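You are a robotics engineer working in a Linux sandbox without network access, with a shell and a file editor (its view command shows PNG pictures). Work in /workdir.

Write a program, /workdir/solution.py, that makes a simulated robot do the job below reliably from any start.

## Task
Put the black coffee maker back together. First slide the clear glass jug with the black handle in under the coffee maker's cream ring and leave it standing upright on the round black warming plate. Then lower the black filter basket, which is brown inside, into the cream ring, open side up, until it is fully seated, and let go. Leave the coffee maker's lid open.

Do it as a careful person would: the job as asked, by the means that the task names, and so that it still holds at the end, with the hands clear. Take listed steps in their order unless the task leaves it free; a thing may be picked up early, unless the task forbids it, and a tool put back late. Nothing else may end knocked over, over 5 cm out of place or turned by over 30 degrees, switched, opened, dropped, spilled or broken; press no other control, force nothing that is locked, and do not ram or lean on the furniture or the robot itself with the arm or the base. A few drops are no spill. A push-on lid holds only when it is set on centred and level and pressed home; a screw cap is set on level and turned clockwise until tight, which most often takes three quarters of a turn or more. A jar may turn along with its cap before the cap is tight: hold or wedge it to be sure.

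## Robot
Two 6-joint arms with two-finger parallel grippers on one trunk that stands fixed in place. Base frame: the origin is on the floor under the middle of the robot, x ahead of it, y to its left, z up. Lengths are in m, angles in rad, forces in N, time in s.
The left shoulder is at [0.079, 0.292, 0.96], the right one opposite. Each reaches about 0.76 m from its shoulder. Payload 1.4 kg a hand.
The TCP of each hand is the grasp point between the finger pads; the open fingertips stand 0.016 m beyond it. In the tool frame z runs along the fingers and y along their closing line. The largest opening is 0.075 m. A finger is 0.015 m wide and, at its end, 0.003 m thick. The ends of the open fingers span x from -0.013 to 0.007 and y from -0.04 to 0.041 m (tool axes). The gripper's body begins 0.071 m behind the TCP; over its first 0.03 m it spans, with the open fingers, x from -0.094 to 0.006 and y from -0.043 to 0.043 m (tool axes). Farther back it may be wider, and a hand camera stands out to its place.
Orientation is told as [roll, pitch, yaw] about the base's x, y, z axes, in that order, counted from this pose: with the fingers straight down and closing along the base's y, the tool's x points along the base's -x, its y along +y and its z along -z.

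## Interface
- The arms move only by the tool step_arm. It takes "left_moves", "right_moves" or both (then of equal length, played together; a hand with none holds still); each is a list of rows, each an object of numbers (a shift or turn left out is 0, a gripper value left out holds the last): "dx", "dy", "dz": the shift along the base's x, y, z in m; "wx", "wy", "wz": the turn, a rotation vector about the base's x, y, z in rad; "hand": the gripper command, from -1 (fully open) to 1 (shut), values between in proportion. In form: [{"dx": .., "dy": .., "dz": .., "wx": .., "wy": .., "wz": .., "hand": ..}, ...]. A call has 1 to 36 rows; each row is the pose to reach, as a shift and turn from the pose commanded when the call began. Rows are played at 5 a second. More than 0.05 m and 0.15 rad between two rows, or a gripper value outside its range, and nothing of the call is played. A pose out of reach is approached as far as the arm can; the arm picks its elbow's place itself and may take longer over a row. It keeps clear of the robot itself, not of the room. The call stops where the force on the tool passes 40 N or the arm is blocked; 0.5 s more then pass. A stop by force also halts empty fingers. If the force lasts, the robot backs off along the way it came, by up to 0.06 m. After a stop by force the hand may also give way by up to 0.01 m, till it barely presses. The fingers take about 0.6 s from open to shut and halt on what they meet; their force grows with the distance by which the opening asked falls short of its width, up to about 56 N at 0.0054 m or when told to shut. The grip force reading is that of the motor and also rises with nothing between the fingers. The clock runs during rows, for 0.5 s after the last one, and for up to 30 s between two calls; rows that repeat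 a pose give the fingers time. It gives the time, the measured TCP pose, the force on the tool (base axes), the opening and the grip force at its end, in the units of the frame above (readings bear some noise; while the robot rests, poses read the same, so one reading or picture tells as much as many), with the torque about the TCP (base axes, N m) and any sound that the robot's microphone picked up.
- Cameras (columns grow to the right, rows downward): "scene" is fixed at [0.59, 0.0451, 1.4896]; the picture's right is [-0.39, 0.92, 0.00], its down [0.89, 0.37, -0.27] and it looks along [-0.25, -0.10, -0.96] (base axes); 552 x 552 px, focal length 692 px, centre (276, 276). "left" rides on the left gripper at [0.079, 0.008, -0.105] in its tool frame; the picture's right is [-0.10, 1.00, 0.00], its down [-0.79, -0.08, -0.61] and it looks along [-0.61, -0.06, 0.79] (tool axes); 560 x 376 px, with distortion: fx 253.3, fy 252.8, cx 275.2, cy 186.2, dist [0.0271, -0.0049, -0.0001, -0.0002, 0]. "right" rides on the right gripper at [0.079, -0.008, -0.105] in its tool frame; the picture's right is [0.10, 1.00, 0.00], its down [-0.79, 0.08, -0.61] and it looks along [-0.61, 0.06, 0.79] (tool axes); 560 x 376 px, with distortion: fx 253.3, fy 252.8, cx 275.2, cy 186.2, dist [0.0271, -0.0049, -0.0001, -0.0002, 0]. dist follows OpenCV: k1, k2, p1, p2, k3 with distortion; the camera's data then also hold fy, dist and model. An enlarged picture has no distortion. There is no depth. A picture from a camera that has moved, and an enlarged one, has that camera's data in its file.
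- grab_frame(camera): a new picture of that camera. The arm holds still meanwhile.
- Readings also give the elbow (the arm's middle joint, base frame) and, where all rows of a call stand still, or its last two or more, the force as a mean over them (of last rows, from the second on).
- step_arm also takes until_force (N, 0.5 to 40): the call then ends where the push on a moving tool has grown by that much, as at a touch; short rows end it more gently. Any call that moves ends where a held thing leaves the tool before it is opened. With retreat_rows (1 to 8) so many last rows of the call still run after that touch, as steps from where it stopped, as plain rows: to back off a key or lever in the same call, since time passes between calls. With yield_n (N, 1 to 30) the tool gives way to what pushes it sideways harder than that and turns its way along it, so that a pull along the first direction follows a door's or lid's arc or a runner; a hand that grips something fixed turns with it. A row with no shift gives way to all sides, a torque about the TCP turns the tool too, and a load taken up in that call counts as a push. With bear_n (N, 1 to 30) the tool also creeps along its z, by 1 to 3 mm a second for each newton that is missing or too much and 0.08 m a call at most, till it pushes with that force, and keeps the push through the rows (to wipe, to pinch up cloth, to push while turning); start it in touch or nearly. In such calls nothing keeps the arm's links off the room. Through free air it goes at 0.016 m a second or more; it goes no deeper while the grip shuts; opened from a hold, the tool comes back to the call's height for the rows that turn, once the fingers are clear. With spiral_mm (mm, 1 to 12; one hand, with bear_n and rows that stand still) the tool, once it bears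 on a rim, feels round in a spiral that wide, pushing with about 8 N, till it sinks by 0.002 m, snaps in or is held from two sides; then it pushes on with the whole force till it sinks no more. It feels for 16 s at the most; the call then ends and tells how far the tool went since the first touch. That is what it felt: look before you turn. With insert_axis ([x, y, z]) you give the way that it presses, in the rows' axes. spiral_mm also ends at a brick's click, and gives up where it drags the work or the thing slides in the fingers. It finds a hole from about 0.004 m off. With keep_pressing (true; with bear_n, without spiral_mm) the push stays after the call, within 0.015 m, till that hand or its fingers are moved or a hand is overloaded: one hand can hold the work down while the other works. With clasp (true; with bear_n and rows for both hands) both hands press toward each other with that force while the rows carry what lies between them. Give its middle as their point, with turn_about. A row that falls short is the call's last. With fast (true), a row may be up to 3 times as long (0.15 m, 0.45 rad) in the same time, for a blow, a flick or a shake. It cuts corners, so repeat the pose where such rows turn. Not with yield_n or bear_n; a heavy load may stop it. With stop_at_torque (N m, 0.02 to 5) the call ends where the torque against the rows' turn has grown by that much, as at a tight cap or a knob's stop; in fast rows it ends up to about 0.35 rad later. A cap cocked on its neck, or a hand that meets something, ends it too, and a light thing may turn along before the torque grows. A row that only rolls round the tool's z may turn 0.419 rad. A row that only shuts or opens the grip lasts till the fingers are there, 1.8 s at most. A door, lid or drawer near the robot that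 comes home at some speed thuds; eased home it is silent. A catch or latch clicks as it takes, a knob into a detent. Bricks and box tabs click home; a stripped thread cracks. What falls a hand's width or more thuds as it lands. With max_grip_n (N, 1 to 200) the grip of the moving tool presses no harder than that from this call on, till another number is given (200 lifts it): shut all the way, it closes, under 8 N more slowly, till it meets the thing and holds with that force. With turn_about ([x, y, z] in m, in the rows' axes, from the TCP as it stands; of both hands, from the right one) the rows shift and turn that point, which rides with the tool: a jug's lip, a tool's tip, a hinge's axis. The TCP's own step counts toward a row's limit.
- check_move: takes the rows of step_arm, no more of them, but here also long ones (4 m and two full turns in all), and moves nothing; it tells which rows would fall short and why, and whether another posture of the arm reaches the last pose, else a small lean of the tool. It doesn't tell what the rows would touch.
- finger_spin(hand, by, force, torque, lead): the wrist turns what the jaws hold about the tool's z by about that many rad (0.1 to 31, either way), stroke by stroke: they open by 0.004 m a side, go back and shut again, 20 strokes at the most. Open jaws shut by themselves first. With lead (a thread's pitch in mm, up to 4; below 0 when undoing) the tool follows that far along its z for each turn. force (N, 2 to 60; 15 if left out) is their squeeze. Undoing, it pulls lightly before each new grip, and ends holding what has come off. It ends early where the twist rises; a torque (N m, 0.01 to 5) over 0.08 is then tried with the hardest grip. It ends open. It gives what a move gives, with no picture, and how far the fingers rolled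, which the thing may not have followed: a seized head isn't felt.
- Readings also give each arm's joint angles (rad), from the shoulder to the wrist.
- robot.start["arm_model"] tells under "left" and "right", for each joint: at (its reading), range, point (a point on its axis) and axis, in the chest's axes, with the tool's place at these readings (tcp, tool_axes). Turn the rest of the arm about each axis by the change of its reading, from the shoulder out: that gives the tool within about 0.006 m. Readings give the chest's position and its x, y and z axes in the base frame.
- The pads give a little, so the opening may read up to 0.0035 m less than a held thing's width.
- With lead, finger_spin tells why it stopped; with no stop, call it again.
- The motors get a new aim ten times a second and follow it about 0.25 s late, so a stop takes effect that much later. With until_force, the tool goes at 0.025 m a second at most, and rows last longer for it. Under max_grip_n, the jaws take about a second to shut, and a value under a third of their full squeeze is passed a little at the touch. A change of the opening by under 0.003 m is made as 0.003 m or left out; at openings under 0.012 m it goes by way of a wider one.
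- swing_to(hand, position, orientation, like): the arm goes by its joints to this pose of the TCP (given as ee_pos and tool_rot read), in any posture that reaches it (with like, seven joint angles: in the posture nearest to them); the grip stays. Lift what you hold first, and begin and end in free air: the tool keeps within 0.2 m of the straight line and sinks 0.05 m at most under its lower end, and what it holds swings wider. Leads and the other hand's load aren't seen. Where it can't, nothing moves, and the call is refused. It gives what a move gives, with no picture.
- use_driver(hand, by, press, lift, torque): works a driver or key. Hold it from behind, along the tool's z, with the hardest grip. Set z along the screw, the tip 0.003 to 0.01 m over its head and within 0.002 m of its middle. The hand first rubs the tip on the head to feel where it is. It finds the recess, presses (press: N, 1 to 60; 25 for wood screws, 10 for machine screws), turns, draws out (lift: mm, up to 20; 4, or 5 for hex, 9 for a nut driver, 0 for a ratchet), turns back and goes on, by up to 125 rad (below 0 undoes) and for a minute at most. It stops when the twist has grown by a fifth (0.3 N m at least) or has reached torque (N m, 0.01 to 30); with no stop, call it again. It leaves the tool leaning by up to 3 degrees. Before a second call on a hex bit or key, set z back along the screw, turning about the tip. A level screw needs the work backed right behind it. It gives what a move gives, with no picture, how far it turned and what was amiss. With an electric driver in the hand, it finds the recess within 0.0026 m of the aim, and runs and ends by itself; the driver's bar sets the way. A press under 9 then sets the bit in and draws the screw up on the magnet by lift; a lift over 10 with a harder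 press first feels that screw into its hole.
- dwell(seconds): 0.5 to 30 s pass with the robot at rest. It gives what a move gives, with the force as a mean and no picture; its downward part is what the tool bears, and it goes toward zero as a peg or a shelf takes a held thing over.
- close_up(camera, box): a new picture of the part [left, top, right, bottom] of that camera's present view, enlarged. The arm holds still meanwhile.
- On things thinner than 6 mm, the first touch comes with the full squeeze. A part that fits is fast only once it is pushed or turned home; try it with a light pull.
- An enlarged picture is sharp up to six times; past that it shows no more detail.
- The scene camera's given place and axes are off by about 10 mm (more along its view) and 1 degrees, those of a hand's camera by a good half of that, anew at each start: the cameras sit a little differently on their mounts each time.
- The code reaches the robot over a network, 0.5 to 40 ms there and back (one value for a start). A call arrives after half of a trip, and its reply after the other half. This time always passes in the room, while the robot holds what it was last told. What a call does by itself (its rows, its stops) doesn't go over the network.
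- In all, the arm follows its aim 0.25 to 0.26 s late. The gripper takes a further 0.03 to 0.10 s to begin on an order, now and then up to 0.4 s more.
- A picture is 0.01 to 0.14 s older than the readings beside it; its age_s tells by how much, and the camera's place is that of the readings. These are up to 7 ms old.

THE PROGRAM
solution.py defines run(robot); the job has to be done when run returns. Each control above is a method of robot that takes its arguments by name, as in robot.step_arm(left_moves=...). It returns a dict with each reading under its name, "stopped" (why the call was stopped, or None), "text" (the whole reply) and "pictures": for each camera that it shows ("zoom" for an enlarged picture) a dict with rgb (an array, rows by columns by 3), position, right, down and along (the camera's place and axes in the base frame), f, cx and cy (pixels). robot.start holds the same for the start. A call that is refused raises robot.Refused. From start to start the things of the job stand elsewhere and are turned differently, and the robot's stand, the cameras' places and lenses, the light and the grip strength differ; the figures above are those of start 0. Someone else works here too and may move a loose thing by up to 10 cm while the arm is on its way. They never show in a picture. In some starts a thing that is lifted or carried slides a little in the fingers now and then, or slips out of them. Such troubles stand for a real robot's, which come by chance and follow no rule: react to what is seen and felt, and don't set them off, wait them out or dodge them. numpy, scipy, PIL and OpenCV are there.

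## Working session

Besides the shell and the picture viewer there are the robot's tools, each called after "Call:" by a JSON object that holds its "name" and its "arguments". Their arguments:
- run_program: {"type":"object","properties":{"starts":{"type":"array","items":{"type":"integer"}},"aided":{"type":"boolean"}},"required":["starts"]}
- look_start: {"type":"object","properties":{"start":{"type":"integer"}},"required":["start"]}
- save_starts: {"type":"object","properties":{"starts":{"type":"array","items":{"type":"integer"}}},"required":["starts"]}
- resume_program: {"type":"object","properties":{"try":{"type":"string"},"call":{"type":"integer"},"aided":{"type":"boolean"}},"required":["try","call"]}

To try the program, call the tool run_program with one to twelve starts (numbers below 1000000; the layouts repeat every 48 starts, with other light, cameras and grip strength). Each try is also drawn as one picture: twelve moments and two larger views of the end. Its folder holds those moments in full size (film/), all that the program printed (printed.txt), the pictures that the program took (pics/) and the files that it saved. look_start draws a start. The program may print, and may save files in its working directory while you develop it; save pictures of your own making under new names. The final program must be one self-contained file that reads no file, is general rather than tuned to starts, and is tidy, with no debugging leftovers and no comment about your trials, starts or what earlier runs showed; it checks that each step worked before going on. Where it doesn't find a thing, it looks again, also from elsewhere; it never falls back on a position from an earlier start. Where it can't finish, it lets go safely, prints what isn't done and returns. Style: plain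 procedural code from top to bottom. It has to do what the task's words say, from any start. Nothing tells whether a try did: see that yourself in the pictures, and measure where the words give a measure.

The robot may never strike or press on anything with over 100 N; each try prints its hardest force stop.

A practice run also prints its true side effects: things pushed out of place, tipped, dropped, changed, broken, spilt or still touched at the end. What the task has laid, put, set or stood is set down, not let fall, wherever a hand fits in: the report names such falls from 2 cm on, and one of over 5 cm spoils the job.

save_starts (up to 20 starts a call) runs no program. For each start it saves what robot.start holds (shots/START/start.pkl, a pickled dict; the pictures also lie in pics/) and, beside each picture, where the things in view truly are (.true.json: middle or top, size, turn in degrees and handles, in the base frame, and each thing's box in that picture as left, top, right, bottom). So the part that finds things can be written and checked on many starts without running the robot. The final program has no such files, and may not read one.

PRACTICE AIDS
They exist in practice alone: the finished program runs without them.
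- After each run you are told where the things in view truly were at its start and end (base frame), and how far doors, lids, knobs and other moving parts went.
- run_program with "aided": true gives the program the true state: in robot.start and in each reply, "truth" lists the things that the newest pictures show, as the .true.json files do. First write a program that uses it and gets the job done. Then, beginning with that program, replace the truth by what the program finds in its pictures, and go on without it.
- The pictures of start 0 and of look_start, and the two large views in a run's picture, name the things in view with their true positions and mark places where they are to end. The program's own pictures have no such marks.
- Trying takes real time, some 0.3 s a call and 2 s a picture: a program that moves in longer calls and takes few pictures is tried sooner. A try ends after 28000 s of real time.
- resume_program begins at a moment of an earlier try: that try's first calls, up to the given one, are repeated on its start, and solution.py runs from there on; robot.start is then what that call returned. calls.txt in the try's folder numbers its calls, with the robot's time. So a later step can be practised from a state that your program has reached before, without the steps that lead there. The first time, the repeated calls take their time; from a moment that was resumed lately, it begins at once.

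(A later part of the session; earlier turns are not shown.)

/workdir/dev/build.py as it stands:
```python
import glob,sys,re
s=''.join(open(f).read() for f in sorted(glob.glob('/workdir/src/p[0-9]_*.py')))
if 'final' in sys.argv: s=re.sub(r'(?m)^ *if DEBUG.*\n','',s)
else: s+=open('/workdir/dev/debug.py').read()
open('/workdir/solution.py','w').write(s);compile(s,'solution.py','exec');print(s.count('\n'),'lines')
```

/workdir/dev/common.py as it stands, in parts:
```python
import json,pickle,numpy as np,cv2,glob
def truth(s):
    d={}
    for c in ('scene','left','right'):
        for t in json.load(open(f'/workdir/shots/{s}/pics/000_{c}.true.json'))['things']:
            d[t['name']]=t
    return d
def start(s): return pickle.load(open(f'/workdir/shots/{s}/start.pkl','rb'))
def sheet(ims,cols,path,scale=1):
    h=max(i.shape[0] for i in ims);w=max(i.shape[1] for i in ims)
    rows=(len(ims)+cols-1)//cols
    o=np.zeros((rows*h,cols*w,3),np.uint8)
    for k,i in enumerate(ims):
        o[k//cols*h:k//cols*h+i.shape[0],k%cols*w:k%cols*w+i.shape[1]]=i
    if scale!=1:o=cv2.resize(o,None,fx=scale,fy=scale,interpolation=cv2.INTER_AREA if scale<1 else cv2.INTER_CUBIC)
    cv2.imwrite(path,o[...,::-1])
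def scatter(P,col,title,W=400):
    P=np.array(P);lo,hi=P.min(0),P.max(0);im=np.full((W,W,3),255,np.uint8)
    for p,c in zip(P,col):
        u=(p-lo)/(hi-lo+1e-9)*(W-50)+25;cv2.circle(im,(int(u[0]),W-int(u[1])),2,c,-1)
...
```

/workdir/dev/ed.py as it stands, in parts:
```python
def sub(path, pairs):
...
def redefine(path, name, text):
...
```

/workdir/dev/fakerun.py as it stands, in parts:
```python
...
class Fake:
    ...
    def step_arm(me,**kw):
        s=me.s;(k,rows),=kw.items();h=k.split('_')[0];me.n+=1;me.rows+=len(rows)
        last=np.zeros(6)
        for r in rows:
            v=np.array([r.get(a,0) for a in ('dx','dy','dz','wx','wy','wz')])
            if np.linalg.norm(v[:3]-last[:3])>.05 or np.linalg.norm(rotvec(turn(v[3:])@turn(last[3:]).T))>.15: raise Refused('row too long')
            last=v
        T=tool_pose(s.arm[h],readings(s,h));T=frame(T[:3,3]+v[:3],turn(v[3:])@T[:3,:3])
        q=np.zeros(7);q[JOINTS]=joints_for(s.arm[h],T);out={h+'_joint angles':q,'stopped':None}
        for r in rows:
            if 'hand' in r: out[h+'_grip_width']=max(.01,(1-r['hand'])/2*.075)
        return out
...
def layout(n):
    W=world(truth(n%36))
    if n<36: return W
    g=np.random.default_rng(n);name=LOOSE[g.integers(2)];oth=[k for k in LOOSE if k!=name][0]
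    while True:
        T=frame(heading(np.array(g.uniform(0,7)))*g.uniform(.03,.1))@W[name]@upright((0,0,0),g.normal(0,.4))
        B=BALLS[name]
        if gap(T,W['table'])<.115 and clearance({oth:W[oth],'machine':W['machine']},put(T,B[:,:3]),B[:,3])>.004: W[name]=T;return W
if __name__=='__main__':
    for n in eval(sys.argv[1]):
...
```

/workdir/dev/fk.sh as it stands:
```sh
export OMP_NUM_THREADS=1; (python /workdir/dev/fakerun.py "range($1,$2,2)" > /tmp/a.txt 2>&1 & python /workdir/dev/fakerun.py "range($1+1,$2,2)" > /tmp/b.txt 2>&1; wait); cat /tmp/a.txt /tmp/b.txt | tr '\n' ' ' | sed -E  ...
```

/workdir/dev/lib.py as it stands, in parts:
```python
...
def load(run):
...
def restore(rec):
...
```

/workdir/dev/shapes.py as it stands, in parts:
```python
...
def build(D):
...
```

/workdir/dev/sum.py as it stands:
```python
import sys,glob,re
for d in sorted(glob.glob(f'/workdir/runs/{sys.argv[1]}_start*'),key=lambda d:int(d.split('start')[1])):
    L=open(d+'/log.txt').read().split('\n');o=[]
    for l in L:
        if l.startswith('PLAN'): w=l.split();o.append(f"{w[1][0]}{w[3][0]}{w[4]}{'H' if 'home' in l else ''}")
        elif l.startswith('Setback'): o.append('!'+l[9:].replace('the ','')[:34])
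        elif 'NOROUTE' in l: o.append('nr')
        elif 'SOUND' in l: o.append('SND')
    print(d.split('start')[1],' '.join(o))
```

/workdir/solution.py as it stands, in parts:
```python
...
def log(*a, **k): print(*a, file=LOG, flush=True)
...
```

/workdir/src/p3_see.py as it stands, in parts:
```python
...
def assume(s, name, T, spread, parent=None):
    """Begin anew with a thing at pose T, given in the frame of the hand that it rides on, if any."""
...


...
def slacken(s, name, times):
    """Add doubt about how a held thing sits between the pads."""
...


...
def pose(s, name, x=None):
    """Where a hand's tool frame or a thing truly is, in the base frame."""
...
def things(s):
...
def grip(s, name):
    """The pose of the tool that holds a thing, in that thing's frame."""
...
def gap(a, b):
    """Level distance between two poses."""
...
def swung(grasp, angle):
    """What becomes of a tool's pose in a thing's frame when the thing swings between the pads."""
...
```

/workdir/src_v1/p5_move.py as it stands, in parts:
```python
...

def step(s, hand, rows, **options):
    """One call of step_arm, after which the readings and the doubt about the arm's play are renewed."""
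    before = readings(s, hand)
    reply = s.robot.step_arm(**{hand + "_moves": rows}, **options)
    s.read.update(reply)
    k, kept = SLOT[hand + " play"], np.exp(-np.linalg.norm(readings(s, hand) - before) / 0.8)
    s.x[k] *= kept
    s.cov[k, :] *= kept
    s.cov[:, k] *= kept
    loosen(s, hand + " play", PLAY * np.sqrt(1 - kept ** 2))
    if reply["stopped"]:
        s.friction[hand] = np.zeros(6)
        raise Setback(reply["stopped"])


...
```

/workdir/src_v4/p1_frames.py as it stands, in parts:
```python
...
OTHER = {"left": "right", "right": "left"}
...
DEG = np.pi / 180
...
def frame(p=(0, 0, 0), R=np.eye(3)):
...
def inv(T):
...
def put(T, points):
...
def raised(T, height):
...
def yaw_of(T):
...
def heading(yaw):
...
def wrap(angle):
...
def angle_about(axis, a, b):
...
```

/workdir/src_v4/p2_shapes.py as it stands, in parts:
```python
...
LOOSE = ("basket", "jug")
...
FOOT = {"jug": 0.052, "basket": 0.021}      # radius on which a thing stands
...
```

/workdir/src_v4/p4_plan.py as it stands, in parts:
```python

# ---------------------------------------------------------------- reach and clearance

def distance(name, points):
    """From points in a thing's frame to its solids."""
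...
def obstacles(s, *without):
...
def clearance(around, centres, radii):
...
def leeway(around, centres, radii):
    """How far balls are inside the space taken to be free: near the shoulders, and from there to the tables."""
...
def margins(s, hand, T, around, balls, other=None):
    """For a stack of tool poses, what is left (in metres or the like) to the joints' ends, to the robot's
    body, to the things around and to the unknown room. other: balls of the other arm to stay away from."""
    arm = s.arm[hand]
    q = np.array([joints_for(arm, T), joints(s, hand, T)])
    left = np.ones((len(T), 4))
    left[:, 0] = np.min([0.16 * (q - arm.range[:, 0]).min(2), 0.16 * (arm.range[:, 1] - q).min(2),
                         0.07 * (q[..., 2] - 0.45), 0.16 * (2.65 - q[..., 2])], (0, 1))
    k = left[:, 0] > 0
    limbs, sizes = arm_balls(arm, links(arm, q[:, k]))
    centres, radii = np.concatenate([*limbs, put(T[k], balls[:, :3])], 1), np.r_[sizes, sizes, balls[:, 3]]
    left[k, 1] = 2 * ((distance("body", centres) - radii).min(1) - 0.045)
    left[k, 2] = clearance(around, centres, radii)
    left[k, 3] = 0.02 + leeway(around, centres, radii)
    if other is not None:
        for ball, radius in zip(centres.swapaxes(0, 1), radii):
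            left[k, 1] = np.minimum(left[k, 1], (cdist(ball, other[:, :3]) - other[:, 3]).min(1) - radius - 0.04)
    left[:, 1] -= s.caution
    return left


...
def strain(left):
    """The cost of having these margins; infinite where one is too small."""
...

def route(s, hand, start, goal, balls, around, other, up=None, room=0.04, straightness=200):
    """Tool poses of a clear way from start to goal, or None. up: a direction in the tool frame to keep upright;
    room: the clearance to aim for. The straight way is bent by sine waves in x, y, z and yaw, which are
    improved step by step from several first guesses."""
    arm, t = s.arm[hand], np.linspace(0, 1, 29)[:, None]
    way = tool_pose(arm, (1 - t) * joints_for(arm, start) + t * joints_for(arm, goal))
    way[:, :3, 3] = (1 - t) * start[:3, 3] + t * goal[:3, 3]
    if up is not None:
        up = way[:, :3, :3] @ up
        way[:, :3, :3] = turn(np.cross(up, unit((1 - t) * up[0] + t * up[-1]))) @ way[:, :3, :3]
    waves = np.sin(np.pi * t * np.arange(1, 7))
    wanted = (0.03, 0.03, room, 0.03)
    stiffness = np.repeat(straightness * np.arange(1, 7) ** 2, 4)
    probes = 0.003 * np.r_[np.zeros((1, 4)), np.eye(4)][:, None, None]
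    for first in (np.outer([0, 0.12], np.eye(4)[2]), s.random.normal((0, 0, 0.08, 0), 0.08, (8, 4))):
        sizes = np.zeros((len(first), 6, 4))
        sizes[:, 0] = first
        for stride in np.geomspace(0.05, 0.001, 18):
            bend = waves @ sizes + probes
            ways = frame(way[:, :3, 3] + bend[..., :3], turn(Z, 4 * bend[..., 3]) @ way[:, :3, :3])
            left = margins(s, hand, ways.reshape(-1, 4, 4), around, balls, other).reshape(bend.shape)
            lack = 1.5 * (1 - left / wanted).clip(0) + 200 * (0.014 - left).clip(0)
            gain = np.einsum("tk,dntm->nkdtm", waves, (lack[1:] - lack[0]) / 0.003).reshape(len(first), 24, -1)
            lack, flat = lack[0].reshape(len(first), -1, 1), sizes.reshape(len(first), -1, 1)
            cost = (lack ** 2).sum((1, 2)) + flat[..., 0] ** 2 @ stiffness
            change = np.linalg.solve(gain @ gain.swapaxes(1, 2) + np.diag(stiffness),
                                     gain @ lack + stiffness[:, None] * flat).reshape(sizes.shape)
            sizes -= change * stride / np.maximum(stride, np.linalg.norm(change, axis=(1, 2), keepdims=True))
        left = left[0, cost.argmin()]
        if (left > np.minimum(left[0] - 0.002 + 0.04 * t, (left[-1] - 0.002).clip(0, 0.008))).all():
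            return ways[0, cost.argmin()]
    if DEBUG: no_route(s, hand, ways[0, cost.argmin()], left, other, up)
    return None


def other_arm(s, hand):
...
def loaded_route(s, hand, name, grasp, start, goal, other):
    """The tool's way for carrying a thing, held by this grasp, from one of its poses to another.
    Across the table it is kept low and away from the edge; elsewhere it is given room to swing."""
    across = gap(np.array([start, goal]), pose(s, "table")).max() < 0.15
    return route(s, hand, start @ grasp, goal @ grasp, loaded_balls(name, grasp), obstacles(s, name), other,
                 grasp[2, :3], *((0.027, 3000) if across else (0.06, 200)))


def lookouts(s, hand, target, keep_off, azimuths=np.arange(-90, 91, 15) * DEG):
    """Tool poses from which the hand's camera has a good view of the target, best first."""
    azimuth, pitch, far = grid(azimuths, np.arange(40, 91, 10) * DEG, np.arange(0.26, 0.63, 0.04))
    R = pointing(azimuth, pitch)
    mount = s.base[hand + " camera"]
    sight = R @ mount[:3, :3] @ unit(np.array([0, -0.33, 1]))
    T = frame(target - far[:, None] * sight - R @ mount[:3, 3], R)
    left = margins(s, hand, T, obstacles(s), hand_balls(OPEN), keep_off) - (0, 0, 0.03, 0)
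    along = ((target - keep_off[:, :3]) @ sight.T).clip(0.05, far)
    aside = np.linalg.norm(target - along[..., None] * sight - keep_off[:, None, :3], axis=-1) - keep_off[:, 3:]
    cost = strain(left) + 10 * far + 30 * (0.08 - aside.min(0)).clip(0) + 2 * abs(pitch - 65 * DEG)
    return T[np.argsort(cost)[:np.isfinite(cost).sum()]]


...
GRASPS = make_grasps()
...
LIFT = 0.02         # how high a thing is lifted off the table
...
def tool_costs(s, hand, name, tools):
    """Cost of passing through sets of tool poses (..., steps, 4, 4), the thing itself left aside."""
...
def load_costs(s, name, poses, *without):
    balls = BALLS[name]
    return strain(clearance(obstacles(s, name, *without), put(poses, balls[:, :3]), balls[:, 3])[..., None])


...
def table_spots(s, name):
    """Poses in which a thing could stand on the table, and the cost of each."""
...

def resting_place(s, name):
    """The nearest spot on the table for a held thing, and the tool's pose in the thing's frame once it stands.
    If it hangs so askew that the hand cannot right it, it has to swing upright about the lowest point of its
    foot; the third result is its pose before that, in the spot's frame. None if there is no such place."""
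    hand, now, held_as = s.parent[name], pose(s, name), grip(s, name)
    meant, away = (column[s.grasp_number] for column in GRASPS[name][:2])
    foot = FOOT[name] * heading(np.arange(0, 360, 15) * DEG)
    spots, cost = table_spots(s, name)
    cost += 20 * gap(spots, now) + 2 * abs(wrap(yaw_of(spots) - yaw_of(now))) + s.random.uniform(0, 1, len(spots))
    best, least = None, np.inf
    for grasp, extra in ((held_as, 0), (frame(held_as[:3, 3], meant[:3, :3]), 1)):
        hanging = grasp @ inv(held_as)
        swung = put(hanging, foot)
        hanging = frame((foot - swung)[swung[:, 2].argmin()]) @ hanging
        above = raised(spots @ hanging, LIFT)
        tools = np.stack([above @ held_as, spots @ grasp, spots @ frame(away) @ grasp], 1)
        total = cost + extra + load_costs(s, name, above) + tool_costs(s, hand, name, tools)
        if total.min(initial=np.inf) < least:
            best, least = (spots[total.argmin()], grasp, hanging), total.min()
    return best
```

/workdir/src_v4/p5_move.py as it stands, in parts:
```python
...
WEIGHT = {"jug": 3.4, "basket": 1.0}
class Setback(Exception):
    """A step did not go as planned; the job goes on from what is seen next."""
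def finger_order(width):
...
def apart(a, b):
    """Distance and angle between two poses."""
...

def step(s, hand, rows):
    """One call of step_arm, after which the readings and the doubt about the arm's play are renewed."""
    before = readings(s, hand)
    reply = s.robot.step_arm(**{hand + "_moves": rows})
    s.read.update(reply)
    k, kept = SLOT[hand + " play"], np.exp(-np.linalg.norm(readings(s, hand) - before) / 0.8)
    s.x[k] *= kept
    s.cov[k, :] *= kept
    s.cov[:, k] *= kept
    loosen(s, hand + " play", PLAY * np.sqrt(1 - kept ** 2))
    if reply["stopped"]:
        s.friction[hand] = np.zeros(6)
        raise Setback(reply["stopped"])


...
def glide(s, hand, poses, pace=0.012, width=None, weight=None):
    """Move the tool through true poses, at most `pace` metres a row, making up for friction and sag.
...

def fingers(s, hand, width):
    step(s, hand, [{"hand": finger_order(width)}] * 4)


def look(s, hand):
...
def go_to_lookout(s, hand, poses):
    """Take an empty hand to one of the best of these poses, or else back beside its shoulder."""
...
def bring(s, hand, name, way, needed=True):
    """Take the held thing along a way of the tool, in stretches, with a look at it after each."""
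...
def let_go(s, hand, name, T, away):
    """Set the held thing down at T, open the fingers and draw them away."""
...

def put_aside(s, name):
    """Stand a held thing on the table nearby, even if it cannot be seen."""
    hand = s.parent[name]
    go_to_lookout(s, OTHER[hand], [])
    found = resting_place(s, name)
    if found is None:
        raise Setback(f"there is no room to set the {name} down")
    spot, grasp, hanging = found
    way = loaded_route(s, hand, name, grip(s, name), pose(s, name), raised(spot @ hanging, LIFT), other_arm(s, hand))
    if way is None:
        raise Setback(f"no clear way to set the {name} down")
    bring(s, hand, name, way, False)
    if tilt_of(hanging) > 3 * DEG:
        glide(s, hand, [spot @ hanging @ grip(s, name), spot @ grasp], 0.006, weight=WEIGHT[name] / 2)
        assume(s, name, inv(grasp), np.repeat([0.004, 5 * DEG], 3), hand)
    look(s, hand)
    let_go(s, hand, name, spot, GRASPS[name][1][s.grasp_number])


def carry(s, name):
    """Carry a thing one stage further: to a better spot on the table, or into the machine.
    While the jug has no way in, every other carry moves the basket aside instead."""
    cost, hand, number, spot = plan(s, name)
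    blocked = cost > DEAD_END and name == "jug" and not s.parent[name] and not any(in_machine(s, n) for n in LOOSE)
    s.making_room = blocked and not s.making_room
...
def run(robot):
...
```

```bash
cd /workdir; cat > /tmp/e3.py <<'E'
exec(open('/workdir/dev/ed.py').read())
sub('src/p4_plan.py',[
('''body, to the things around and to the unknown room. other:''','''body, to the fixed things, to the loose ones and to the unknown room.
    other:'''),
('left = np.ones((len(T), 4))','left = np.ones((len(T), 5))'),
('''    left[k, 2] = clearance(around, centres, radii)
    left[k, 3] = 0.02 + leeway(around, centres, radii)
''','''    left[k, 2:4] = clearances(around, centres, radii)
    left[k, 4] = 0.02 + leeway(around, centres, radii)
'''),
('''def route(s, hand, start, goal, balls, around, other, up=None, room=0.04, straightness=200):
    """Tool poses of a clear way from start to goal, or None. up: a direction in the tool frame to keep upright;
    room: the clearance to aim for. The straight way is bent by sine waves in x, y, z and yaw, which are
    improved step by step from several first guesses."""''',
'''def route(s, hand, start, goal, balls, around, other, grasp=None, room=0.04, straightness=200):
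    """Tool poses of a clear way from start to goal, or None. A thing held by the grasp is kept upright and,
    as far as can be, over the table; room is the clearance to aim for. The straight way is bent by sine waves
    in x, y, z and yaw, which are improved step by step from several first guesses."""'''),
('''    if up is not None:
        up = way[:, :3, :3] @ up
''','''    if grasp is not None:
        up = way[:, :3, :3] @ grasp[2, :3]
'''),
('wanted = (0.03, 0.03, room, 0.03)','wanted = (0.03, 0.03, room, 0.7 * room, 0.03)'),
('''other).reshape(bend.shape)
            lack = 1.5 * (1 - left / wanted).clip(0) + 200 * (0.014 - left).clip(0)
''','''other).reshape(*bend.shape[:3], 5)
            lack = 1.5 * (1 - left / wanted).clip(0) + 200 * (0.014 - left).clip(0)
            if grasp is not None:
                lack[..., 4] += 2 * np.tanh((gap(ways @ inv(grasp), around["table"]) - 0.1) / 0.04).clip(0)
'''),
('left, other, up)','left, other, grasp)'),
('''                 grasp[2, :3], *((0.027''','''                 grasp, *((0.027'''),
('- (0, 0, 0.03, 0)','- (0, 0, 0.03, 0.02, 0)'),
('''    return strain(clearance(obstacles(s, name, *without), put(poses, balls[:, :3]), balls[:, 3])[..., None])''',
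 '''    return strain(clearances(obstacles(s, name, *without), put(poses, balls[:, :3]), balls[:, 3]))'''),
])
redefine('src/p4_plan.py','clearance','''
def clearances(around, centres, radii):
    """From sets of balls to the fixed things and to the loose ones, which are to be given a wider berth."""
    least = np.ones(centres.shape[:-2] + (2,))
    for name, T in around.items():
        k = int(name in LOOSE)
        least[..., k] = np.minimum(least[..., k], (distance(name, put(inv(T), centres)) - radii).min(-1))
    return least * (1, 0.7)
''')
redefine('src/p4_plan.py','resting_place','''
def resting_place(s, name):
    """The nearest spot on the table for a held thing, the tool's poses for standing it there and the last of them
    in the thing's frame; or None. If it hangs so askew that the hand cannot right it, the lowest point of its foot
    is set down first, and it is let swing upright about that."""
    hand, now, held_as = s.parent[name], pose(s, name), grip(s, name)
    meant, away = (column[s.grasp_number] for column in GRASPS[name][:2])
    foot = FOOT[name] * heading(np.arange(0, 360, 15) * DEG)
    spots, cost = table_spots(s, name)
    cost += 20 * gap(spots, now) + 2 * abs(wrap(yaw_of(spots) - yaw_of(now))) + s.random.uniform(0, 1, len(spots))
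    best, least = None, np.inf
    for swing in (0, angle_about(held_as[:3, 1], held_as[:3, 2], meant[:3, 2])):
        grasps = swung(held_as, np.linspace(0, swing, 5))
        leaning = frame(R=(grasps[-1] @ inv(grasps))[:, :3, :3])
        lowest = foot[put(leaning[0], foot)[:, 2].argmin()]
        leaning = frame(lowest) @ leaning @ frame(-lowest)
        tools = np.array([raised(leaning[0], LIFT) @ held_as, *(leaning @ grasps), frame(away) @ grasps[-1]])
        total = cost + bool(swing) + 3 * tool_costs(s, hand, name, spots[:, None] @ tools)
        total += 3 * load_costs(s, name, spots @ raised(leaning[0], LIFT))
        if total.min(initial=np.inf) < least:
            best, least = (spots[total.argmin()], spots[total.argmin()] @ tools[:-1], grasps[-1]), total.min()
    return best
''')
sub('src/p5_move.py',[
('''def step(s, hand, rows):''','''def step(s, hand, rows, **options):'''),
('''step_arm(**{hand + "_moves": rows})''','''step_arm(**{hand + "_moves": rows}, **options)'''),
('''def fingers(s, hand, width):
    step(s, hand, [{"hand": finger_order(width)}] * 4)''','''def fingers(s, hand, width, force=200):
    step(s, hand, [{"hand": finger_order(width)}] * 4, max_grip_n=force)'''),
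])
redefine('src/p5_move.py','put_aside','''
def put_aside(s, name):
    """Stand a held thing on the table nearby, even if it cannot be seen."""
    hand = s.parent[name]
    go_to_lookout(s, OTHER[hand], [])
    found = resting_place(s, name)
    if found is None:
        raise Setback(f"there is no room to set the {name} down")
    spot, tools, grasp = found
    held_as = grip(s, name)
    way = loaded_route(s, hand, name, held_as, pose(s, name), tools[0] @ inv(held_as), other_arm(s, hand))
    if way is None:
        raise Setback(f"no clear way to set the {name} down")
    bring(s, hand, name, way, False)
    if apart(held_as, grasp)[1] > 3 * DEG:
        glide(s, hand, [raised(tools[1], -0.005)], 0.006, weight=WEIGHT[name] / 2)
        fingers(s, hand, 0.0, 15)
        glide(s, hand, raised(tools[2:], -0.003), 0.008)
        fingers(s, hand, 0.0)
        assume(s, name, inv(grasp), np.repeat([0.002, 2 * DEG], 3), hand)
        slacken(s, name, 2.5)
    look(s, hand)
    let_go(s, hand, name, spot, GRASPS[name][1][s.grasp_number])
''')
sub('dev/fakerun.py',[("clearance({oth:W[oth],'machine':W['machine']},put(T,B[:,:3]),B[:,3])>.004","(clearances({oth:W[oth],'machine':W['machine']},put(T,B[:,:3]),B[:,3])/(1,.7)).min()>.004"),
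("(k,rows),=kw.items()","kw.pop('max_grip_n',0);(k,rows),=kw.items()")])
E
python /tmp/e3.py; grep -n "clearance(" src/*.py; python dev/build.py; python dev/fakerun.py "[22,5]"
```

```text
1518 lines
22 [j 3.4 l az0 p52 -> [-4 -8] 120] [j 0.5 l az0 p25 ] [b 0.8 l az-60 p62 ] Done.
    13s calls 59 rows 491
5 [j 5.1 r az60 p60 -> [-8 -4] 90] [j 1.1 l az0 p20 ] [b 0.4 l az60 p62 ] Done.
    14s calls 59 rows 528
```

```bash
cd /workdir; cat > dev/routes.py <<'E'
import sys
exec(open('/workdir/dev/fakerun.py').read().split("if __name__")[0])
def planned(*a): pass
_b=bring;W=[]
def bring(s,hand,name,way,needed=True):
    W.append((name,way@inv(grip(s,name)),{n:pose(s,n) for n in things(s)}));_b(s,hand,name,way,needed)
ims=[];stats=[]
for n in eval(sys.argv[1]):
    WORLD=layout(n);r=Fake(n%36);W.clear();run(r)
    im=np.full((300,260,3),255,np.uint8);c=WORLD['table'][:2,3]
    px=lambda p:(int(90-(p[1]-c[1])*-400+0),int(190-(p[0]-c[0])*400))
    cv2.circle(im,px(c),66,(0,0,0));cv2.circle(im,px(c),46,(200,200,200));cv2.circle(im,px(WORLD['machine'][:2,3]),30,(0,0,0));cv2.circle(im,px(WORLD['basket'][:2,3]),26,(150,80,0))
    o=[]
    for name,T,_ in W:
        if name!='jug': continue
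        r_=gap(T,WORLD['table']);d=np.r_[0,np.linalg.norm(np.diff(T[:,:2,3],axis=0),axis=1)];h=T[:,2,3]-.48
        o.append(f"{d[r_>.12].sum()*100:.0f}/{d.sum()*100:.0f}cm h{h.max()*100:.0f} r{r_.max()*100:.0f}")
        for a,b,z in zip(T,T[1:],h): cv2.line(im,px(a[:2,3]),px(b[:2,3]),(int(min(255,z*1700)) if z>0 else 0,120,0),2)
    cv2.putText(im,str(n),(5,20),0,.7,(0,0,255),2);ims.append(im);print(n,o,flush=True)
sheet(ims,6,sys.argv[2])
E
export OMP_NUM_THREADS=1; (python dev/routes.py "range(0,18)" view/r1.png > /tmp/a.txt & python dev/routes.py "range(18,36)" view/r2.png > /tmp/b.txt; wait); grep -v Done /tmp/a.txt /tmp/b.txt -h; python -c "
import cv2,numpy as np
cv2.imwrite('/workdir/view/o.png',np.vstack([cv2.imread(f'/workdir/view/r{i}.png') for i in (1,2)]))"
```

```text
0 ['0/8cm h3 r10', '15/37cm h15 r26']
1 ['0/6cm h3 r9', '22/43cm h15 r30']
2 ['0/3cm h3 r9', '16/37cm h15 r26']
3 ['1/8cm h5 r14', '15/38cm h16 r26']
4 ['0/7cm h5 r12', '14/38cm h16 r26']
5 ['0/5cm h5 r11', '21/38cm h15 r30']
6 ['0/5cm h3 r11', '32/52cm h15 r38']
7 ['0/4cm h5 r11', '25/46cm h16 r34']
8 ['0/4cm h5 r11', '25/46cm h16 r34']
9 ['2/13cm h3 r14', '16/37cm h15 r26']
10 ['0/4cm h5 r11', '25/46cm h16 r34']
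11 ['0/10cm h3 r10', '15/37cm h15 r26']
12 ['0/8cm h5 r12', '23/46cm h16 r34']
13 ['26/49cm h16 r34']
14 ['0/5cm h3 r11', '16/37cm h15 r26']
15 ['0/4cm h3 r11', '24/46cm h16 r34']
16 ['0/3cm h5 r11', '29/48cm h16 r37']
17 ['0/8cm h3 r11', '16/37cm h15 r26']
18 ['0/9cm h3 r10', '17/35cm h15 r26']
19 ['0/3cm h3 r10', '16/38cm h16 r26']
20 ['0/9cm h3 r9', '15/35cm h15 r26']
21 ['0/3cm h3 r10', '25/47cm h16 r34']
22 ['0/2cm h3 r9', '17/35cm h15 r26']
23 ['0/3cm h5 r11', '24/46cm h16 r34']
24 ['0/2cm h3 r11', '16/38cm h15 r26']
25 ['0/3cm h3 r9', '16/37cm h15 r26']
26 ['0/2cm h3 r11', '15/37cm h16 r26']
27 ['15/38cm h14 r26']
28 ['1/6cm h5 r13', '24/46cm h16 r34']
29 ['0/8cm h3 r9', '20/37cm h15 r30']
30 ['0/3cm h3 r11', '16/38cm h16 r26']
31 ['0/11cm h3 r9', '23/43cm h15 r30']
32 ['0/4cm h3 r12', '17/39cm h15 r26']
33 ['0/5cm h5 r11', '15/36cm h13 r26']
34 ['0/4cm h5 r10', '25/46cm h16 r34']
35 ['0/3cm h5 r10', '29/49cm h16 r37']
```

View /workdir/view/o.png

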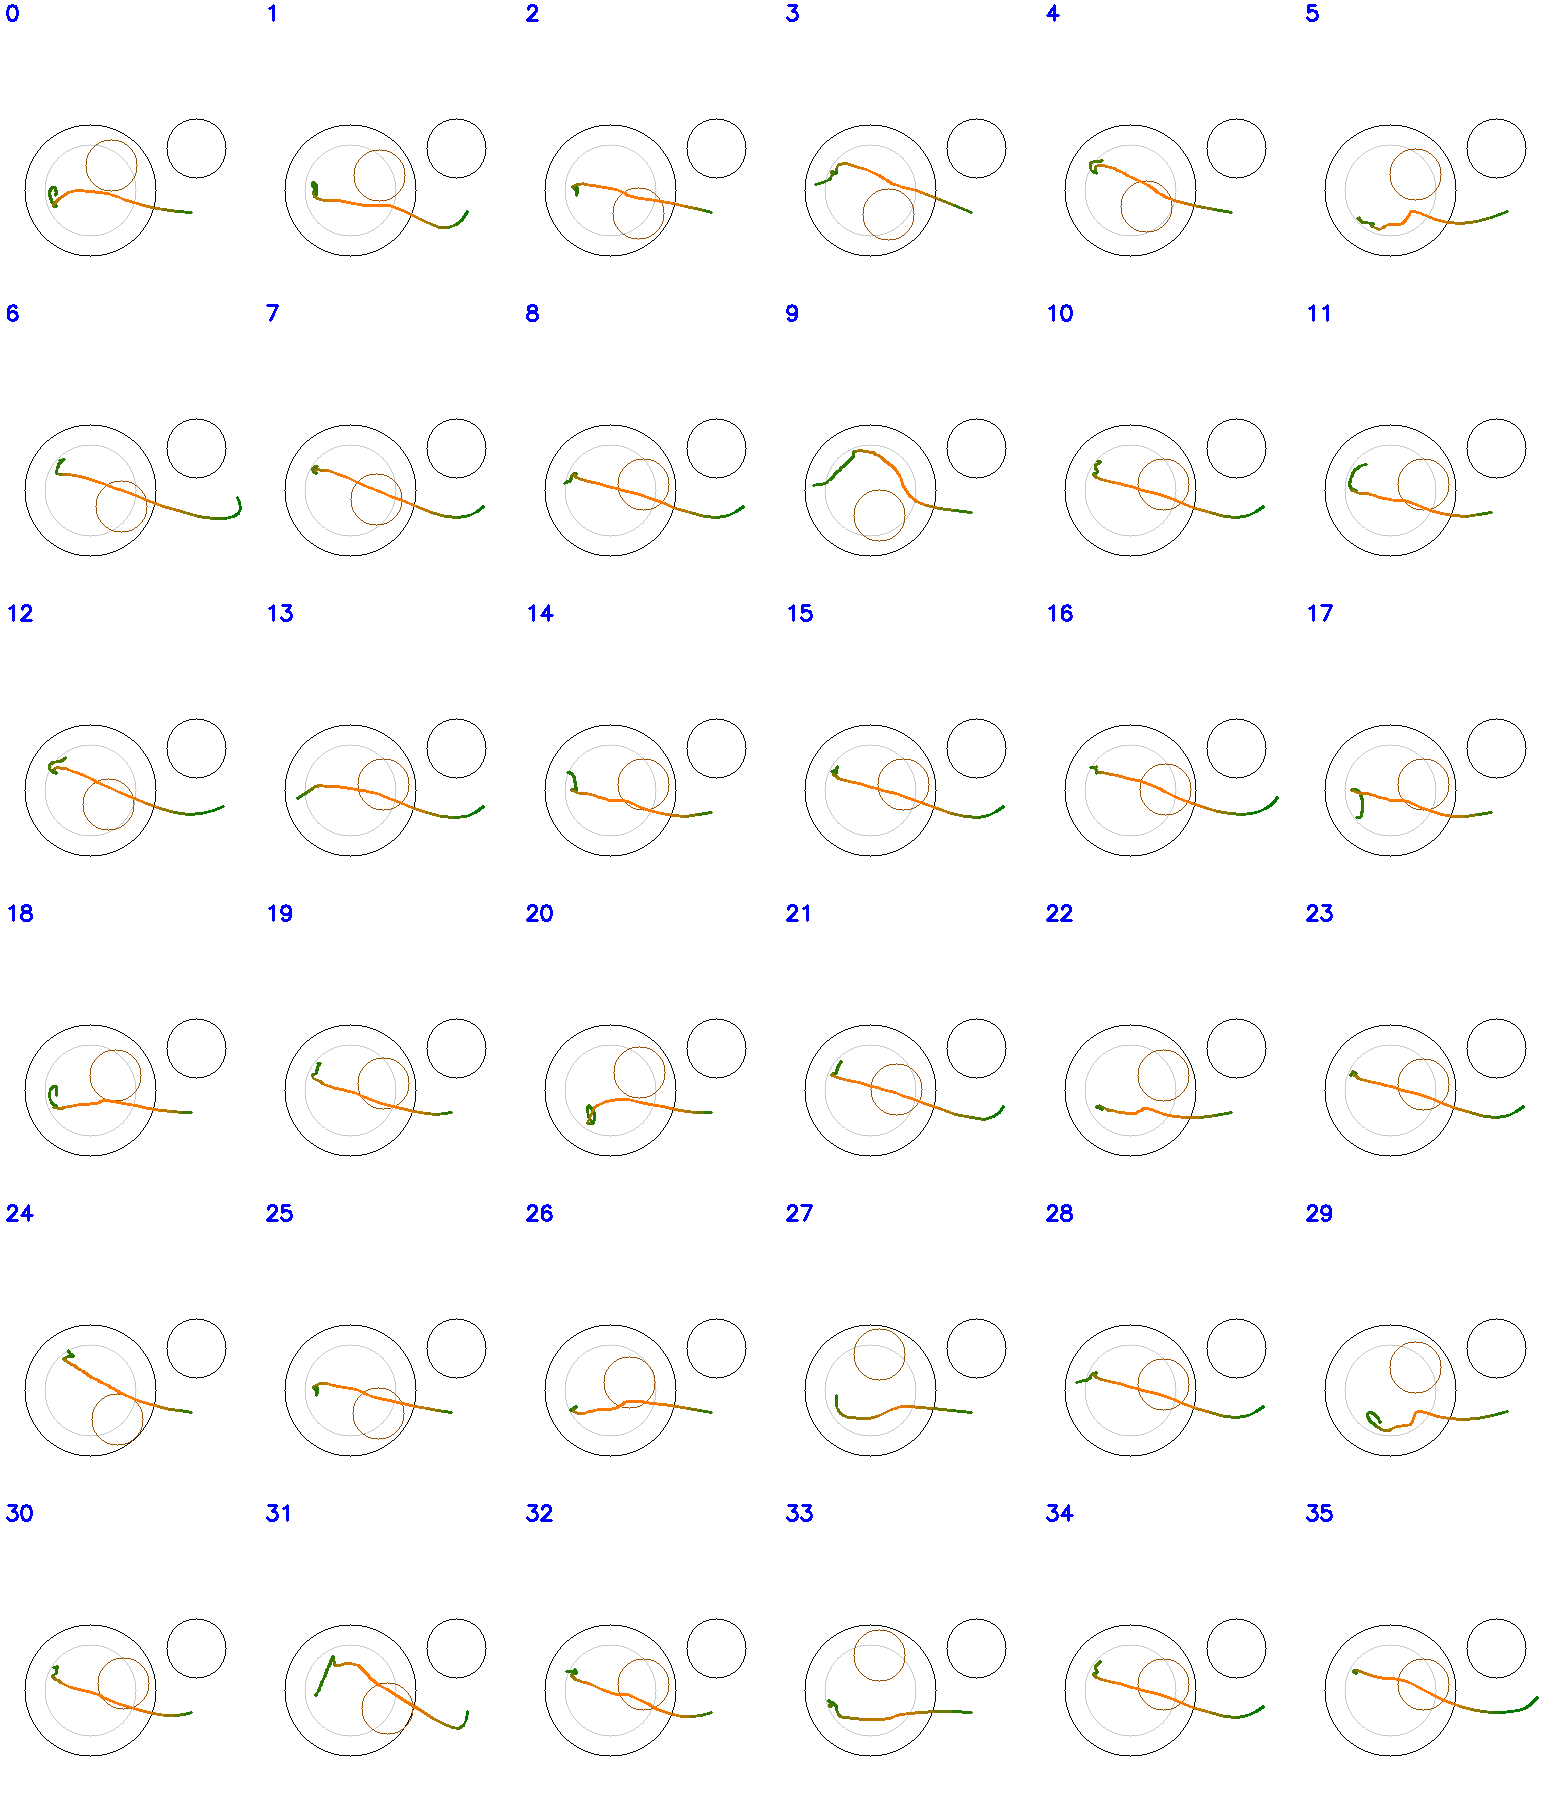

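```bash
cd /workdir; cat dev/probe.py; cat dev/testhead.py | head -30; sed -n 45,56p runs/021_start22/calls.txt | cut -c1-150; grep -n "^L3[0-6] \|PLAN\|Setb" runs/021_start31/log.txt | cut -c1-130
```

```text
# usage: probe.py run look body  -> solution.py that restores the state at a look and runs body
import sys,subprocess
subprocess.run([sys.executable,'/workdir/dev/build.py'])
s=open('/workdir/solution.py').read()
s+=f'''
def run(robot):
    R,_=pickle.load(open('/workdir/runs/{sys.argv[1]}/log.pkl','rb'));rec=R[{sys.argv[2]}]
    s=SimpleNamespace(**copy.deepcopy(rec['state']));s.robot=robot;begin(s)
    p=dict(rec['picture']);p['rgb']=cv2.imdecode(p['rgb'],1);digest(s,rec['hand'],p)
    s.read.update(robot.dwell(seconds=0.5))
    try:
'''+''.join('        '+l+'\n' for l in sys.stdin.read().split('\n'))+'''    finally: pickle.dump((REC, MOVES), open('log.pkl', 'wb'))
'''
open('/workdir/solution.py','w').write(s)
import numpy as np
from scipy.spatial.transform import Rotation as Rot
R0=np.diag([-1.,1.,-1.])
def rv(v):
    v=np.asarray(v,float);a=np.linalg.norm(v)
    if a<1e-12:return np.eye(3)
    k=v/a;K=np.array([[0,-k[2],k[1]],[k[2],0,-k[0]],[-k[1],k[0],0]])
    return np.eye(3)+np.sin(a)*K+(1-np.cos(a))*K@K
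def rpy(r): return Rot.from_euler('xyz',r).as_matrix()@R0
J=[0,1,3,4,5,6]
class Arm:
    def __init__(s,st,h):
        m=st['arm_model'][h];c=np.array(st['chest position'])
        s.at=np.array(m['at'])[J];s.rng=np.array(m['range'])[J];s.pt=np.array(m['point'])[J]+c
        s.ax=np.array(m['axis'])[J];s.ax/=np.linalg.norm(s.ax,axis=1)[:,None]
        s.tcp=np.array(m['tcp'])+c;s.R=np.array(m['tool_axes']).T
    def fk(s,q):
        R=np.eye(3);t=np.zeros(3);P=[];A=[]
        for i in range(6):
            P.append(R@s.pt[i]+t);A.append(R@s.ax[i])
            Ri=rv(s.ax[i]*(q[i]-s.at[i]))
            t=t+R@(s.pt[i]-Ri@s.pt[i]);R=R@Ri
        return R@s.tcp+t,R@s.R,np.array(P),np.array(A)
def log(R): return Rot.from_matrix(R).as_rotvec()
def ik(a,p,R,q0=None,n=60):
    q=np.array(a.at if q0 is None else q0,float)
    for i in range(n):
        pp,RR,P,A=a.fk(q)
        e=np.r_[p-pp,0.2*log(R@RR.T)]
        if np.linalg.norm(e)<1e-4:break
45 87.8 s step_arm
46 90.1 s step_arm
47 90.1 s grab_frame
48 92.0 s grab_frame
49 96.5 s step_arm
50 96.5 s grab_frame
51 96.7 s grab_frame
52 101.7 s step_arm
53 104.3 s step_arm
54 104.3 s grab_frame
55 108.1 s step_arm
56 108.1 s grab_frame
7:PLAN jug 4.1 right #8 az0 p64 [ 0.498 -0.139] 165
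10:Setback: the jug is not where it was
15:PLAN jug 4.1 right #6 az0 p40 [ 0.497 -0.139] 180
22:Setback: the jug is not where it was
27:PLAN jug 4.0 right #7 az0 p52 [ 0.497 -0.139] 165
57:PLAN jug 1.4 left #0 az0 p20 home
71:L30 c66 l F0.93/40/40 b- j0.83/107/28 M[1 1]0 Jh[5 2 1]1 t1/1 B[2 2 0]0 t0/0
73:L31 c68 l F0.95/52/52 b- j0.64/35/10 M[1 1]0 Jh[ 1 3 -6]-0 t40/37 B[2 2 0]0 t0/0
74:Setback: the jug has slid in the fingers
76:L32 c70 r F0.83/244/127 b0.90/125/8 j0.76/100/0 M[1 1]-0 Jh[4 6 0]-0 t38/37 B[2 2 0]-0 t0/0
77:L33 c71 l F0.94/50/50 b- j0.84/81/28 M[1 1]0 Jh[4 5 0]1 t38/37 B[2 2 0]-0 t0/0
78:PLAN jug inf left #0 az0 p20 home
81:L34 c74 l F- b- j0.77/64/15 M[1 1]0 Jh[3 2 1]-0 t36/35 B[2 2 0]-0 t0/0
84:L35 c77 l F- b- j0.78/47/8 M[1 1]0 Jh[ 4 -4 3]0 t5/7 B[17 -2 4]26 t0/34
92:L36 c86 l F- b- j0.79/90/2 M[1 2]0 J[ 3 -2 0]-1 t0/0 B[ 25 -26 13]21 t0/56
126:PLAN jug 1.2 left #4 az0 p30 home
129:Setback: the basket is not where it was
178:PLAN jug 1.1 left #5 az0 p30 home
248:PLAN basket 0.9 left #34 az-150 p62 home
251:Setback: the basket is not seen where it was
284:PLAN basket 1.1 left #35 az-150 p76 home
287:Setback: the basket is not seen where it was
```

```bash
cd /workdir; cat > dev/probe2.py <<'E'
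# usage: probe2.py run look [code]  -> solution.py that restores the state at a look and runs the main loop
import sys,subprocess
subprocess.run([sys.executable,'/workdir/dev/build.py'])
s=open('/workdir/solution.py').read()
s+=f'''
run0=run
def run(robot):
    global new_state, digest
    R,_=pickle.load(open('/workdir/runs/{sys.argv[1]}/log.pkl','rb'));rec=R[{sys.argv[2]}];del R
    s=SimpleNamespace(**copy.deepcopy(rec['state']));s.robot=robot
    fresh=dict(making_room=False)
    for k,v in fresh.items(): vars(s).setdefault(k,v)
    p=dict(rec['picture']);p['rgb']=cv2.imdecode(p['rgb'],1)
    s.read.update(robot.dwell(seconds=0.5))
    robot.start['pictures']=dict(left=None,right=None);robot.start['pictures'][rec['hand']]=p
    d=digest;digest=lambda s,h,p: None if p is None else d(s,h,p)
    new_state=lambda r: s
    {sys.argv[3] if len(sys.argv)>3 else ''}
    run0(robot)
'''
open('/workdir/solution.py','w').write(s)
E
python dev/probe2.py 021_start22 24
```

```text
1518 lines
```

Call:
{"name": "resume_program", "arguments": {"try": "runs/021_start22", "call": 48, "aided": true}}

```text
start 22: the program ran to its end; ended at 287 s after 125 calls; force stops 0; side effects: none; picture: runs/023_start22/film.png
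truly, at the start (base frame, m): coffee jug middle [0.353, -0.186, 0.547], turned 132.0 degrees; warming plate top [0.521, 0.132, 0.449], turned -115.0 degrees; filter basket middle [0.465, -0.062, 0.526], turned -46.0 degrees; basket holder top [0.521, 0.132, 0.603], turned -115.0 degrees; coffee maker switch middle [0.443, 0.168, 0.639], turned to 0.0 degrees (shut 0.0, open 50.0); coffee maker lid middle [0.678, 0.059, 0.819], turned to 100.0 degrees (shut 0.0, open 100.0); radiator valve middle [0.548, -0.393, 0.668], turned to 0.0 degrees (shut 0.0, open 250.0); coffee maker middle [0.557, 0.115, 0.561], turned -115.0 degrees; high side table middle [0.417, -0.134, 0.239], turned -135.0 degrees
truly, at the end (base frame, m): coffee jug middle [0.512, 0.156, 0.517], turned 115.0 degrees; filter basket middle [0.51, 0.122, 0.65], turned -140.0 degrees; basket holder top [0.521, 0.132, 0.603], turned -115.0 degrees; coffee maker switch middle [0.443, 0.168, 0.639], turned to 0.1 degrees (shut 0.0, open 50.0); radiator valve middle [0.548, -0.393, 0.668], turned to 0.0 degrees (shut 0.0, open 250.0); high side table middle [0.417, -0.134, 0.239], turned -135.0 degrees; coffee maker middle [0.557, 0.115, 0.561], turned -115.0 degrees; coffee maker lid middle [0.678, 0.059, 0.819], turned to 100.0 degrees (shut 0.0, open 100.0); low side table middle [0.559, 0.134, 0.209], turned -135.0 degrees
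truly, parts that move: coffee maker switch turns from 0 (shut) to 50 (open) degrees: 0 at the start, 0 to 0.1 on the way, 0.1 at the end; coffee maker lid turns from 0 (shut) to 100 (open) degrees: 100 at the start, 100 to 100 on the way, 100 at the end; radiator valve turns from 0 (shut) to 250 (open) degrees: 0 at the start, 0 to 0 on the way, 0 at the end
Done.
real 396 cpu 37
```

```bash
cd /workdir; sed -n 1,45p runs/023_start22/log.txt | cut -c1-130; python dev/sum.py 023; python dev/probe2.py 021_start31 32
```

```text
L0 c0 r F0.76/249/33 b- j0.86/186/13 M[3 1]1 Jh[ 2 2 -2]-1 t43/42 B[ 4 -1 1]0 t0/0
  m r12 [-1  1 -5] 0.4 F [ 4  2 -2] w 0.075 
L1 c2 r F0.82/339/48 b0.91/139/15 j0.86/222/20 M[3 1]1 Jh[ 1 3 -2]-0 t43/42 B[4 0 1]0 t0/0
L2 c3 l F0.82/192/120 b- j0.82/59/-6 M[3 1]1 Jh[ 1 4 -4]-0 t44/42 B[ 4 -1 1]0 t0/0
PLAN jug inf left #0 az0 p20 home
  m r13 [4 0 3] 0.9 F [3 1 0] w 0.075 
  m l8 [-4 -2  2] 0.8 F [-1  0 -6] w 0.0143 
L3 c6 l F0.73/93/82 b- j0.76/54/-3 M[3 1]0 Jh[ 2 3 -4]-1 t46/46 B[ 4 -1 1]0 t0/0
  m l9 [ 1  0 -1] 0.2 F [-2 -2 -6] w 0.0143 
L4 c8 l F0.74/22/28 b- j0.82/39/0 M[3 1]1 Jh[ 8 1 -3]1 t49/51 B[4 0 1]0 t0/0
  m l10 [ 0 -1  2] 0.3 F [-1  0 -7] w 0.0143 
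L5 c10 l F- b- j0.73/25/-2 M[3 1]1 Jh[10 1 1]1 t51/52 B[4 0 1]0 t0/0
  m l10 [ 2 -2  6] 0.8 F [-1  3  1] w 0.0143 
L6 c12 l F- b- j0.76/28/2 M[3 1]1 Jh[10 3 3]1 t54/56 B[4 0 1]0 t0/0
  m l10 [ 0 -2  3] 0.3 F [-2  3  0] w 0.0143 
  m l9 [ 5 -7 12] 1.8 F [-1  3  4] w 0.0143 
  m l29 [ 10 -11  13] 4.2 F [-1 -1  4] w 0.0146 
L7 c18 l F0.60/16/0 b- j0.83/113/26 M[3 1]1 Jh[ 8 -4 4]1 t6/8 B[4 0 1]0 t0/0
  m l5 [3 0 1] 1.0 F [-1 -1  3] w 0.0144 
  m l2 [0 1 0] 0.5 F [ 0 -1  4] w 0.0144 
  m l4 [ 1 -3  4] 0.9 F [0 1 5] w 0.0144 
  m l4 [ 2 -1  2] 0.8 F [0 1 7] w 0.0144 
  m l8 [-4  5 -8] 1.6 F [ 0  0 -4] w 0.0445 
  m l3 [1 0 0] 0.7 F [ 0  0 -4] w 0.0445 
L8 c26 l F- b- j0.91/140/41 M[3 1]1 J[ 7 -4 1]2 t0/0 B[ 4 -1 1]0 t0/0
L9 c27 r F0.81/410/42 b0.91/118/11 j0.83/180/25 M[3 1]1 J[ 6 -1 1]1 t0/0 B[ 3 -1 0]2 t0/0
  m r12 [0 1 3] 0.6 F [ 1 -1  1] w 0.075 
L10 c29 r F0.80/280/44 b0.86/126/15 j- M[3 1]1 J[ 6 -1 1]1 t0/0 B[4 0 0]1 t0/0
  m l24 [ 3 -2  5] 0.9 F [-2  1  1] w 0.075 
L11 c31 l F0.80/441/85 b0.83/153/13 j0.85/113/37 M[3 1]0 J[ 5 -1 1]1 t0/0 B[5 0 1]0 t0/0
PLAN jug 0.6 left #1 az0 p20 home
  m r20 [-1  0 -1] 0.2 F [ 1  1 -1] w 0.075 
L12 c33 r F0.77/273/80 b0.92/141/0 j0.80/160/2 M[3 1]0 J[5 0 0]1 t0/0 B[5 1 0]0 t0/0
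  m l18 [1 0 0] 0.5 F [-1  1  4] w 0.0441 
L13 c35 l F0.80/55/0 b0.87/165/0 j0.80/145/26 M[3 1]0 J[ 6 -4 1]1 t0/0 B[4 0 1]1 t0/0
  m l8 [ 2 -2  2] 0.7 F [2 1 4] w 0.0441 
L14 c37 l F0.61/19/0 b- j0.83/134/32 M[3 1]0 J[ 5 -6 1]2 t0/0 B[4 0 1]1 t0/0
  m l6 [ 0 -2  2] 0.6 F [-1  2  3] w 0.0441 
L15 c39 l F0.86/76/0 b- j0.85/115/26 M[3 1]0 J[ 4 -5 1]1 t0/0 B[4 0 1]1 t0/0
  m l2 [-1  2 -2] 0.6 F [-1 -1  0] w 0.0441 
  m l2 [ 0 -1 -1] 0.2 F [ 0  1 -2] w 0.0441 
  m l8 [-2  1 -1] 0.5 F [ 1 -1 -6] w 0.0146 
L16 c44 r F0.84/307/95 b0.95/146/0 j0.85/184/0 M[3 1]0 Jh[ 5 0 -1]1 t1/0 B[4 0 1]1 t0/0
L17 c45 l F0.56/11/0 b- j0.71/78/18 M[3 1]0 Jh[ 5 -4 3]0 t2/0 B[5 0 1]1 t0/0
  m l3 [ 0 -3  5] 1.3 F [ 0  1 -6] w 0.0146 
22 jl#0H jl#1H bl#25H
1518 lines
```

Call:
{"name": "resume_program", "arguments": {"try": "runs/021_start31", "call": 71, "aided": true}}

```text
start 31: the program ran to its end; ended at 320 s after 125 calls; force stops 0; side effects: none; picture: runs/024_start31/film.png
truly, at the start (base frame, m): coffee jug middle [0.421, -0.201, 0.547], turned -135.0 degrees; warming plate top [0.556, 0.168, 0.449], turned -115.0 degrees; filter basket middle [0.396, -0.017, 0.526], turned -133.0 degrees; basket holder top [0.556, 0.168, 0.603], turned -115.0 degrees; coffee maker switch middle [0.478, 0.204, 0.639], turned to 0.0 degrees (shut 0.0, open 50.0); radiator valve middle [0.584, -0.357, 0.668], turned to 0.0 degrees (shut 0.0, open 250.0); coffee maker lid middle [0.713, 0.094, 0.819], turned to 100.0 degrees (shut 0.0, open 100.0); high side table middle [0.453, -0.099, 0.239], turned -135.0 degrees
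truly, at the end (base frame, m): coffee jug middle [0.535, 0.155, 0.517], turned -161.0 degrees; filter basket middle [0.545, 0.175, 0.65], turned 153.0 degrees; coffee maker switch middle [0.478, 0.204, 0.639], turned to 0.0 degrees (shut 0.0, open 50.0); radiator valve middle [0.584, -0.357, 0.668], turned to 0.0 degrees (shut 0.0, open 250.0); high side table middle [0.453, -0.099, 0.239], turned -135.0 degrees; coffee maker lid middle [0.713, 0.094, 0.819], turned to 100.0 degrees (shut 0.0, open 100.0); coffee maker middle [0.592, 0.151, 0.561], turned -115.0 degrees; low side table middle [0.594, 0.17, 0.209], turned -135.0 degrees
truly, parts that move: coffee maker switch turns from 0 (shut) to 50 (open) degrees: 0 at the start, 0 to 0 on the way, 0 at the end; radiator valve turns from 0 (shut) to 250 (open) degrees: 0 at the start, 0 to 0 on the way, 0 at the end; coffee maker lid turns from 0 (shut) to 100 (open) degrees: 100 at the start, 100 to 100 on the way, 100 at the end
Done.
real 281 cpu 29
```

```bash
cd /workdir; python dev/sum.py 024; sed -n 4,20p runs/024_start31/log.txt | cut -c1-130; python - <<'E'
exec(open('/workdir/dev/lib.py').read())
for run,k in (('021_start31','filter basket'),('022_start22','coffee jug'),('022_start24','coffee jug')):
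    R,_=load(run);print(run,len(R),R[-1]['truth'][k])
R,_=load('021_start31');ims=[restore(R[i])[1]['rgb'] for i in (37,38,39)]
R,_=load('022_start22');ims+=[restore(R[i])[1]['rgb'] for i in (86,87,88)]
sheet(ims,3,'/workdir/view/o.png')
E
```

```text
31 jl#0H jl#4H bl#4H
L2 c3 l F0.95/51/51 b- j0.80/72/14 M[1 1]-0 Jh[4 2 0]1 t38/37 B[3 3 0]-0 t0/0
PLAN jug inf left #0 az0 p20 home
  m r11 [ 3 -1  2] 0.4 F [3 0 0] w 0.0746 
  m l8 [ 6 -4 13] 2.1 F [-1  3  0] w 0.0147 
L3 c6 l F- b- j0.79/64/15 M[1 1]-0 Jh[3 0 2]1 t36/35 B[3 3 0]-0 t0/0
  m l10 [ 0 -3  1] 0.5 F [-4  6  3] w 0.0147 
  m l9 [ 3 -3  6] 0.8 F [-3  4  5] w 0.0147 
  m l21 [ 5 -5  6] 1.2 F [0 1 4] w 0.015 
L4 c12 l F0.53/7/8 b- j0.72/75/8 M[1 1]-0 Jh[ 3 -4 2]1 t1/1 B[3 3 0]-0 t0/0
  m l3 [ 1  2 -1] 0.7 F [ 2 -2 -4] w 0.0147 
  m l2 [-1  2 -1] 0.4 F [ 2 -1 -4] w 0.0147 
  m l2 [ 0  2 -1] 0.6 F [-1  2 -2] w 0.0147 
  m l3 [ 1 -2  4] 0.2 F [-2  3  5] w 0.0147 
  m l4 [ 2 -4  2] 0.8 F [-2  2  7] w 0.0147 
  m l8 [ -5  12 -15] 2.2 F [ 2  0 -3] w 0.0438 
  m l4 [-2  2 -2] 0.6 F [-1  3  1] w 0.0438 
L5 c21 l F- b- j0.93/136/22 M[1 1]-0 J[ 0 -1 1]-0 t0/0 B[3 3 0]2 t0/0
021_start31 154 {'name': 'filter basket', 'centre': [0.36, -0.005, 0.513], 'size': [0.164, 0.132, 0.092], 'yaw': -149.0, 'tilt': 56, 'foot_top_z': [0.401, 0.625], 'handles': [[0.299, -0.022, 0.483]]}
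022_start22 94 {'name': 'coffee jug', 'centre': [0.394, -0.085, 0.55], 'size': [0.168, 0.12, 0.135], 'yaw': 25.0, 'tilt': 90, 'foot_top_z': [0.46, 0.639], 'handles': [[0.456, -0.059, 0.58]]}
022_start24 61 {'name': 'coffee jug', 'centre': [0.486, -0.138, 0.579], 'size': [0.168, 0.12, 0.135], 'yaw': 125.0, 'tilt': 65, 'foot_top_z': [0.473, 0.686], 'handles': [[0.469, -0.114, 0.648]]}
```

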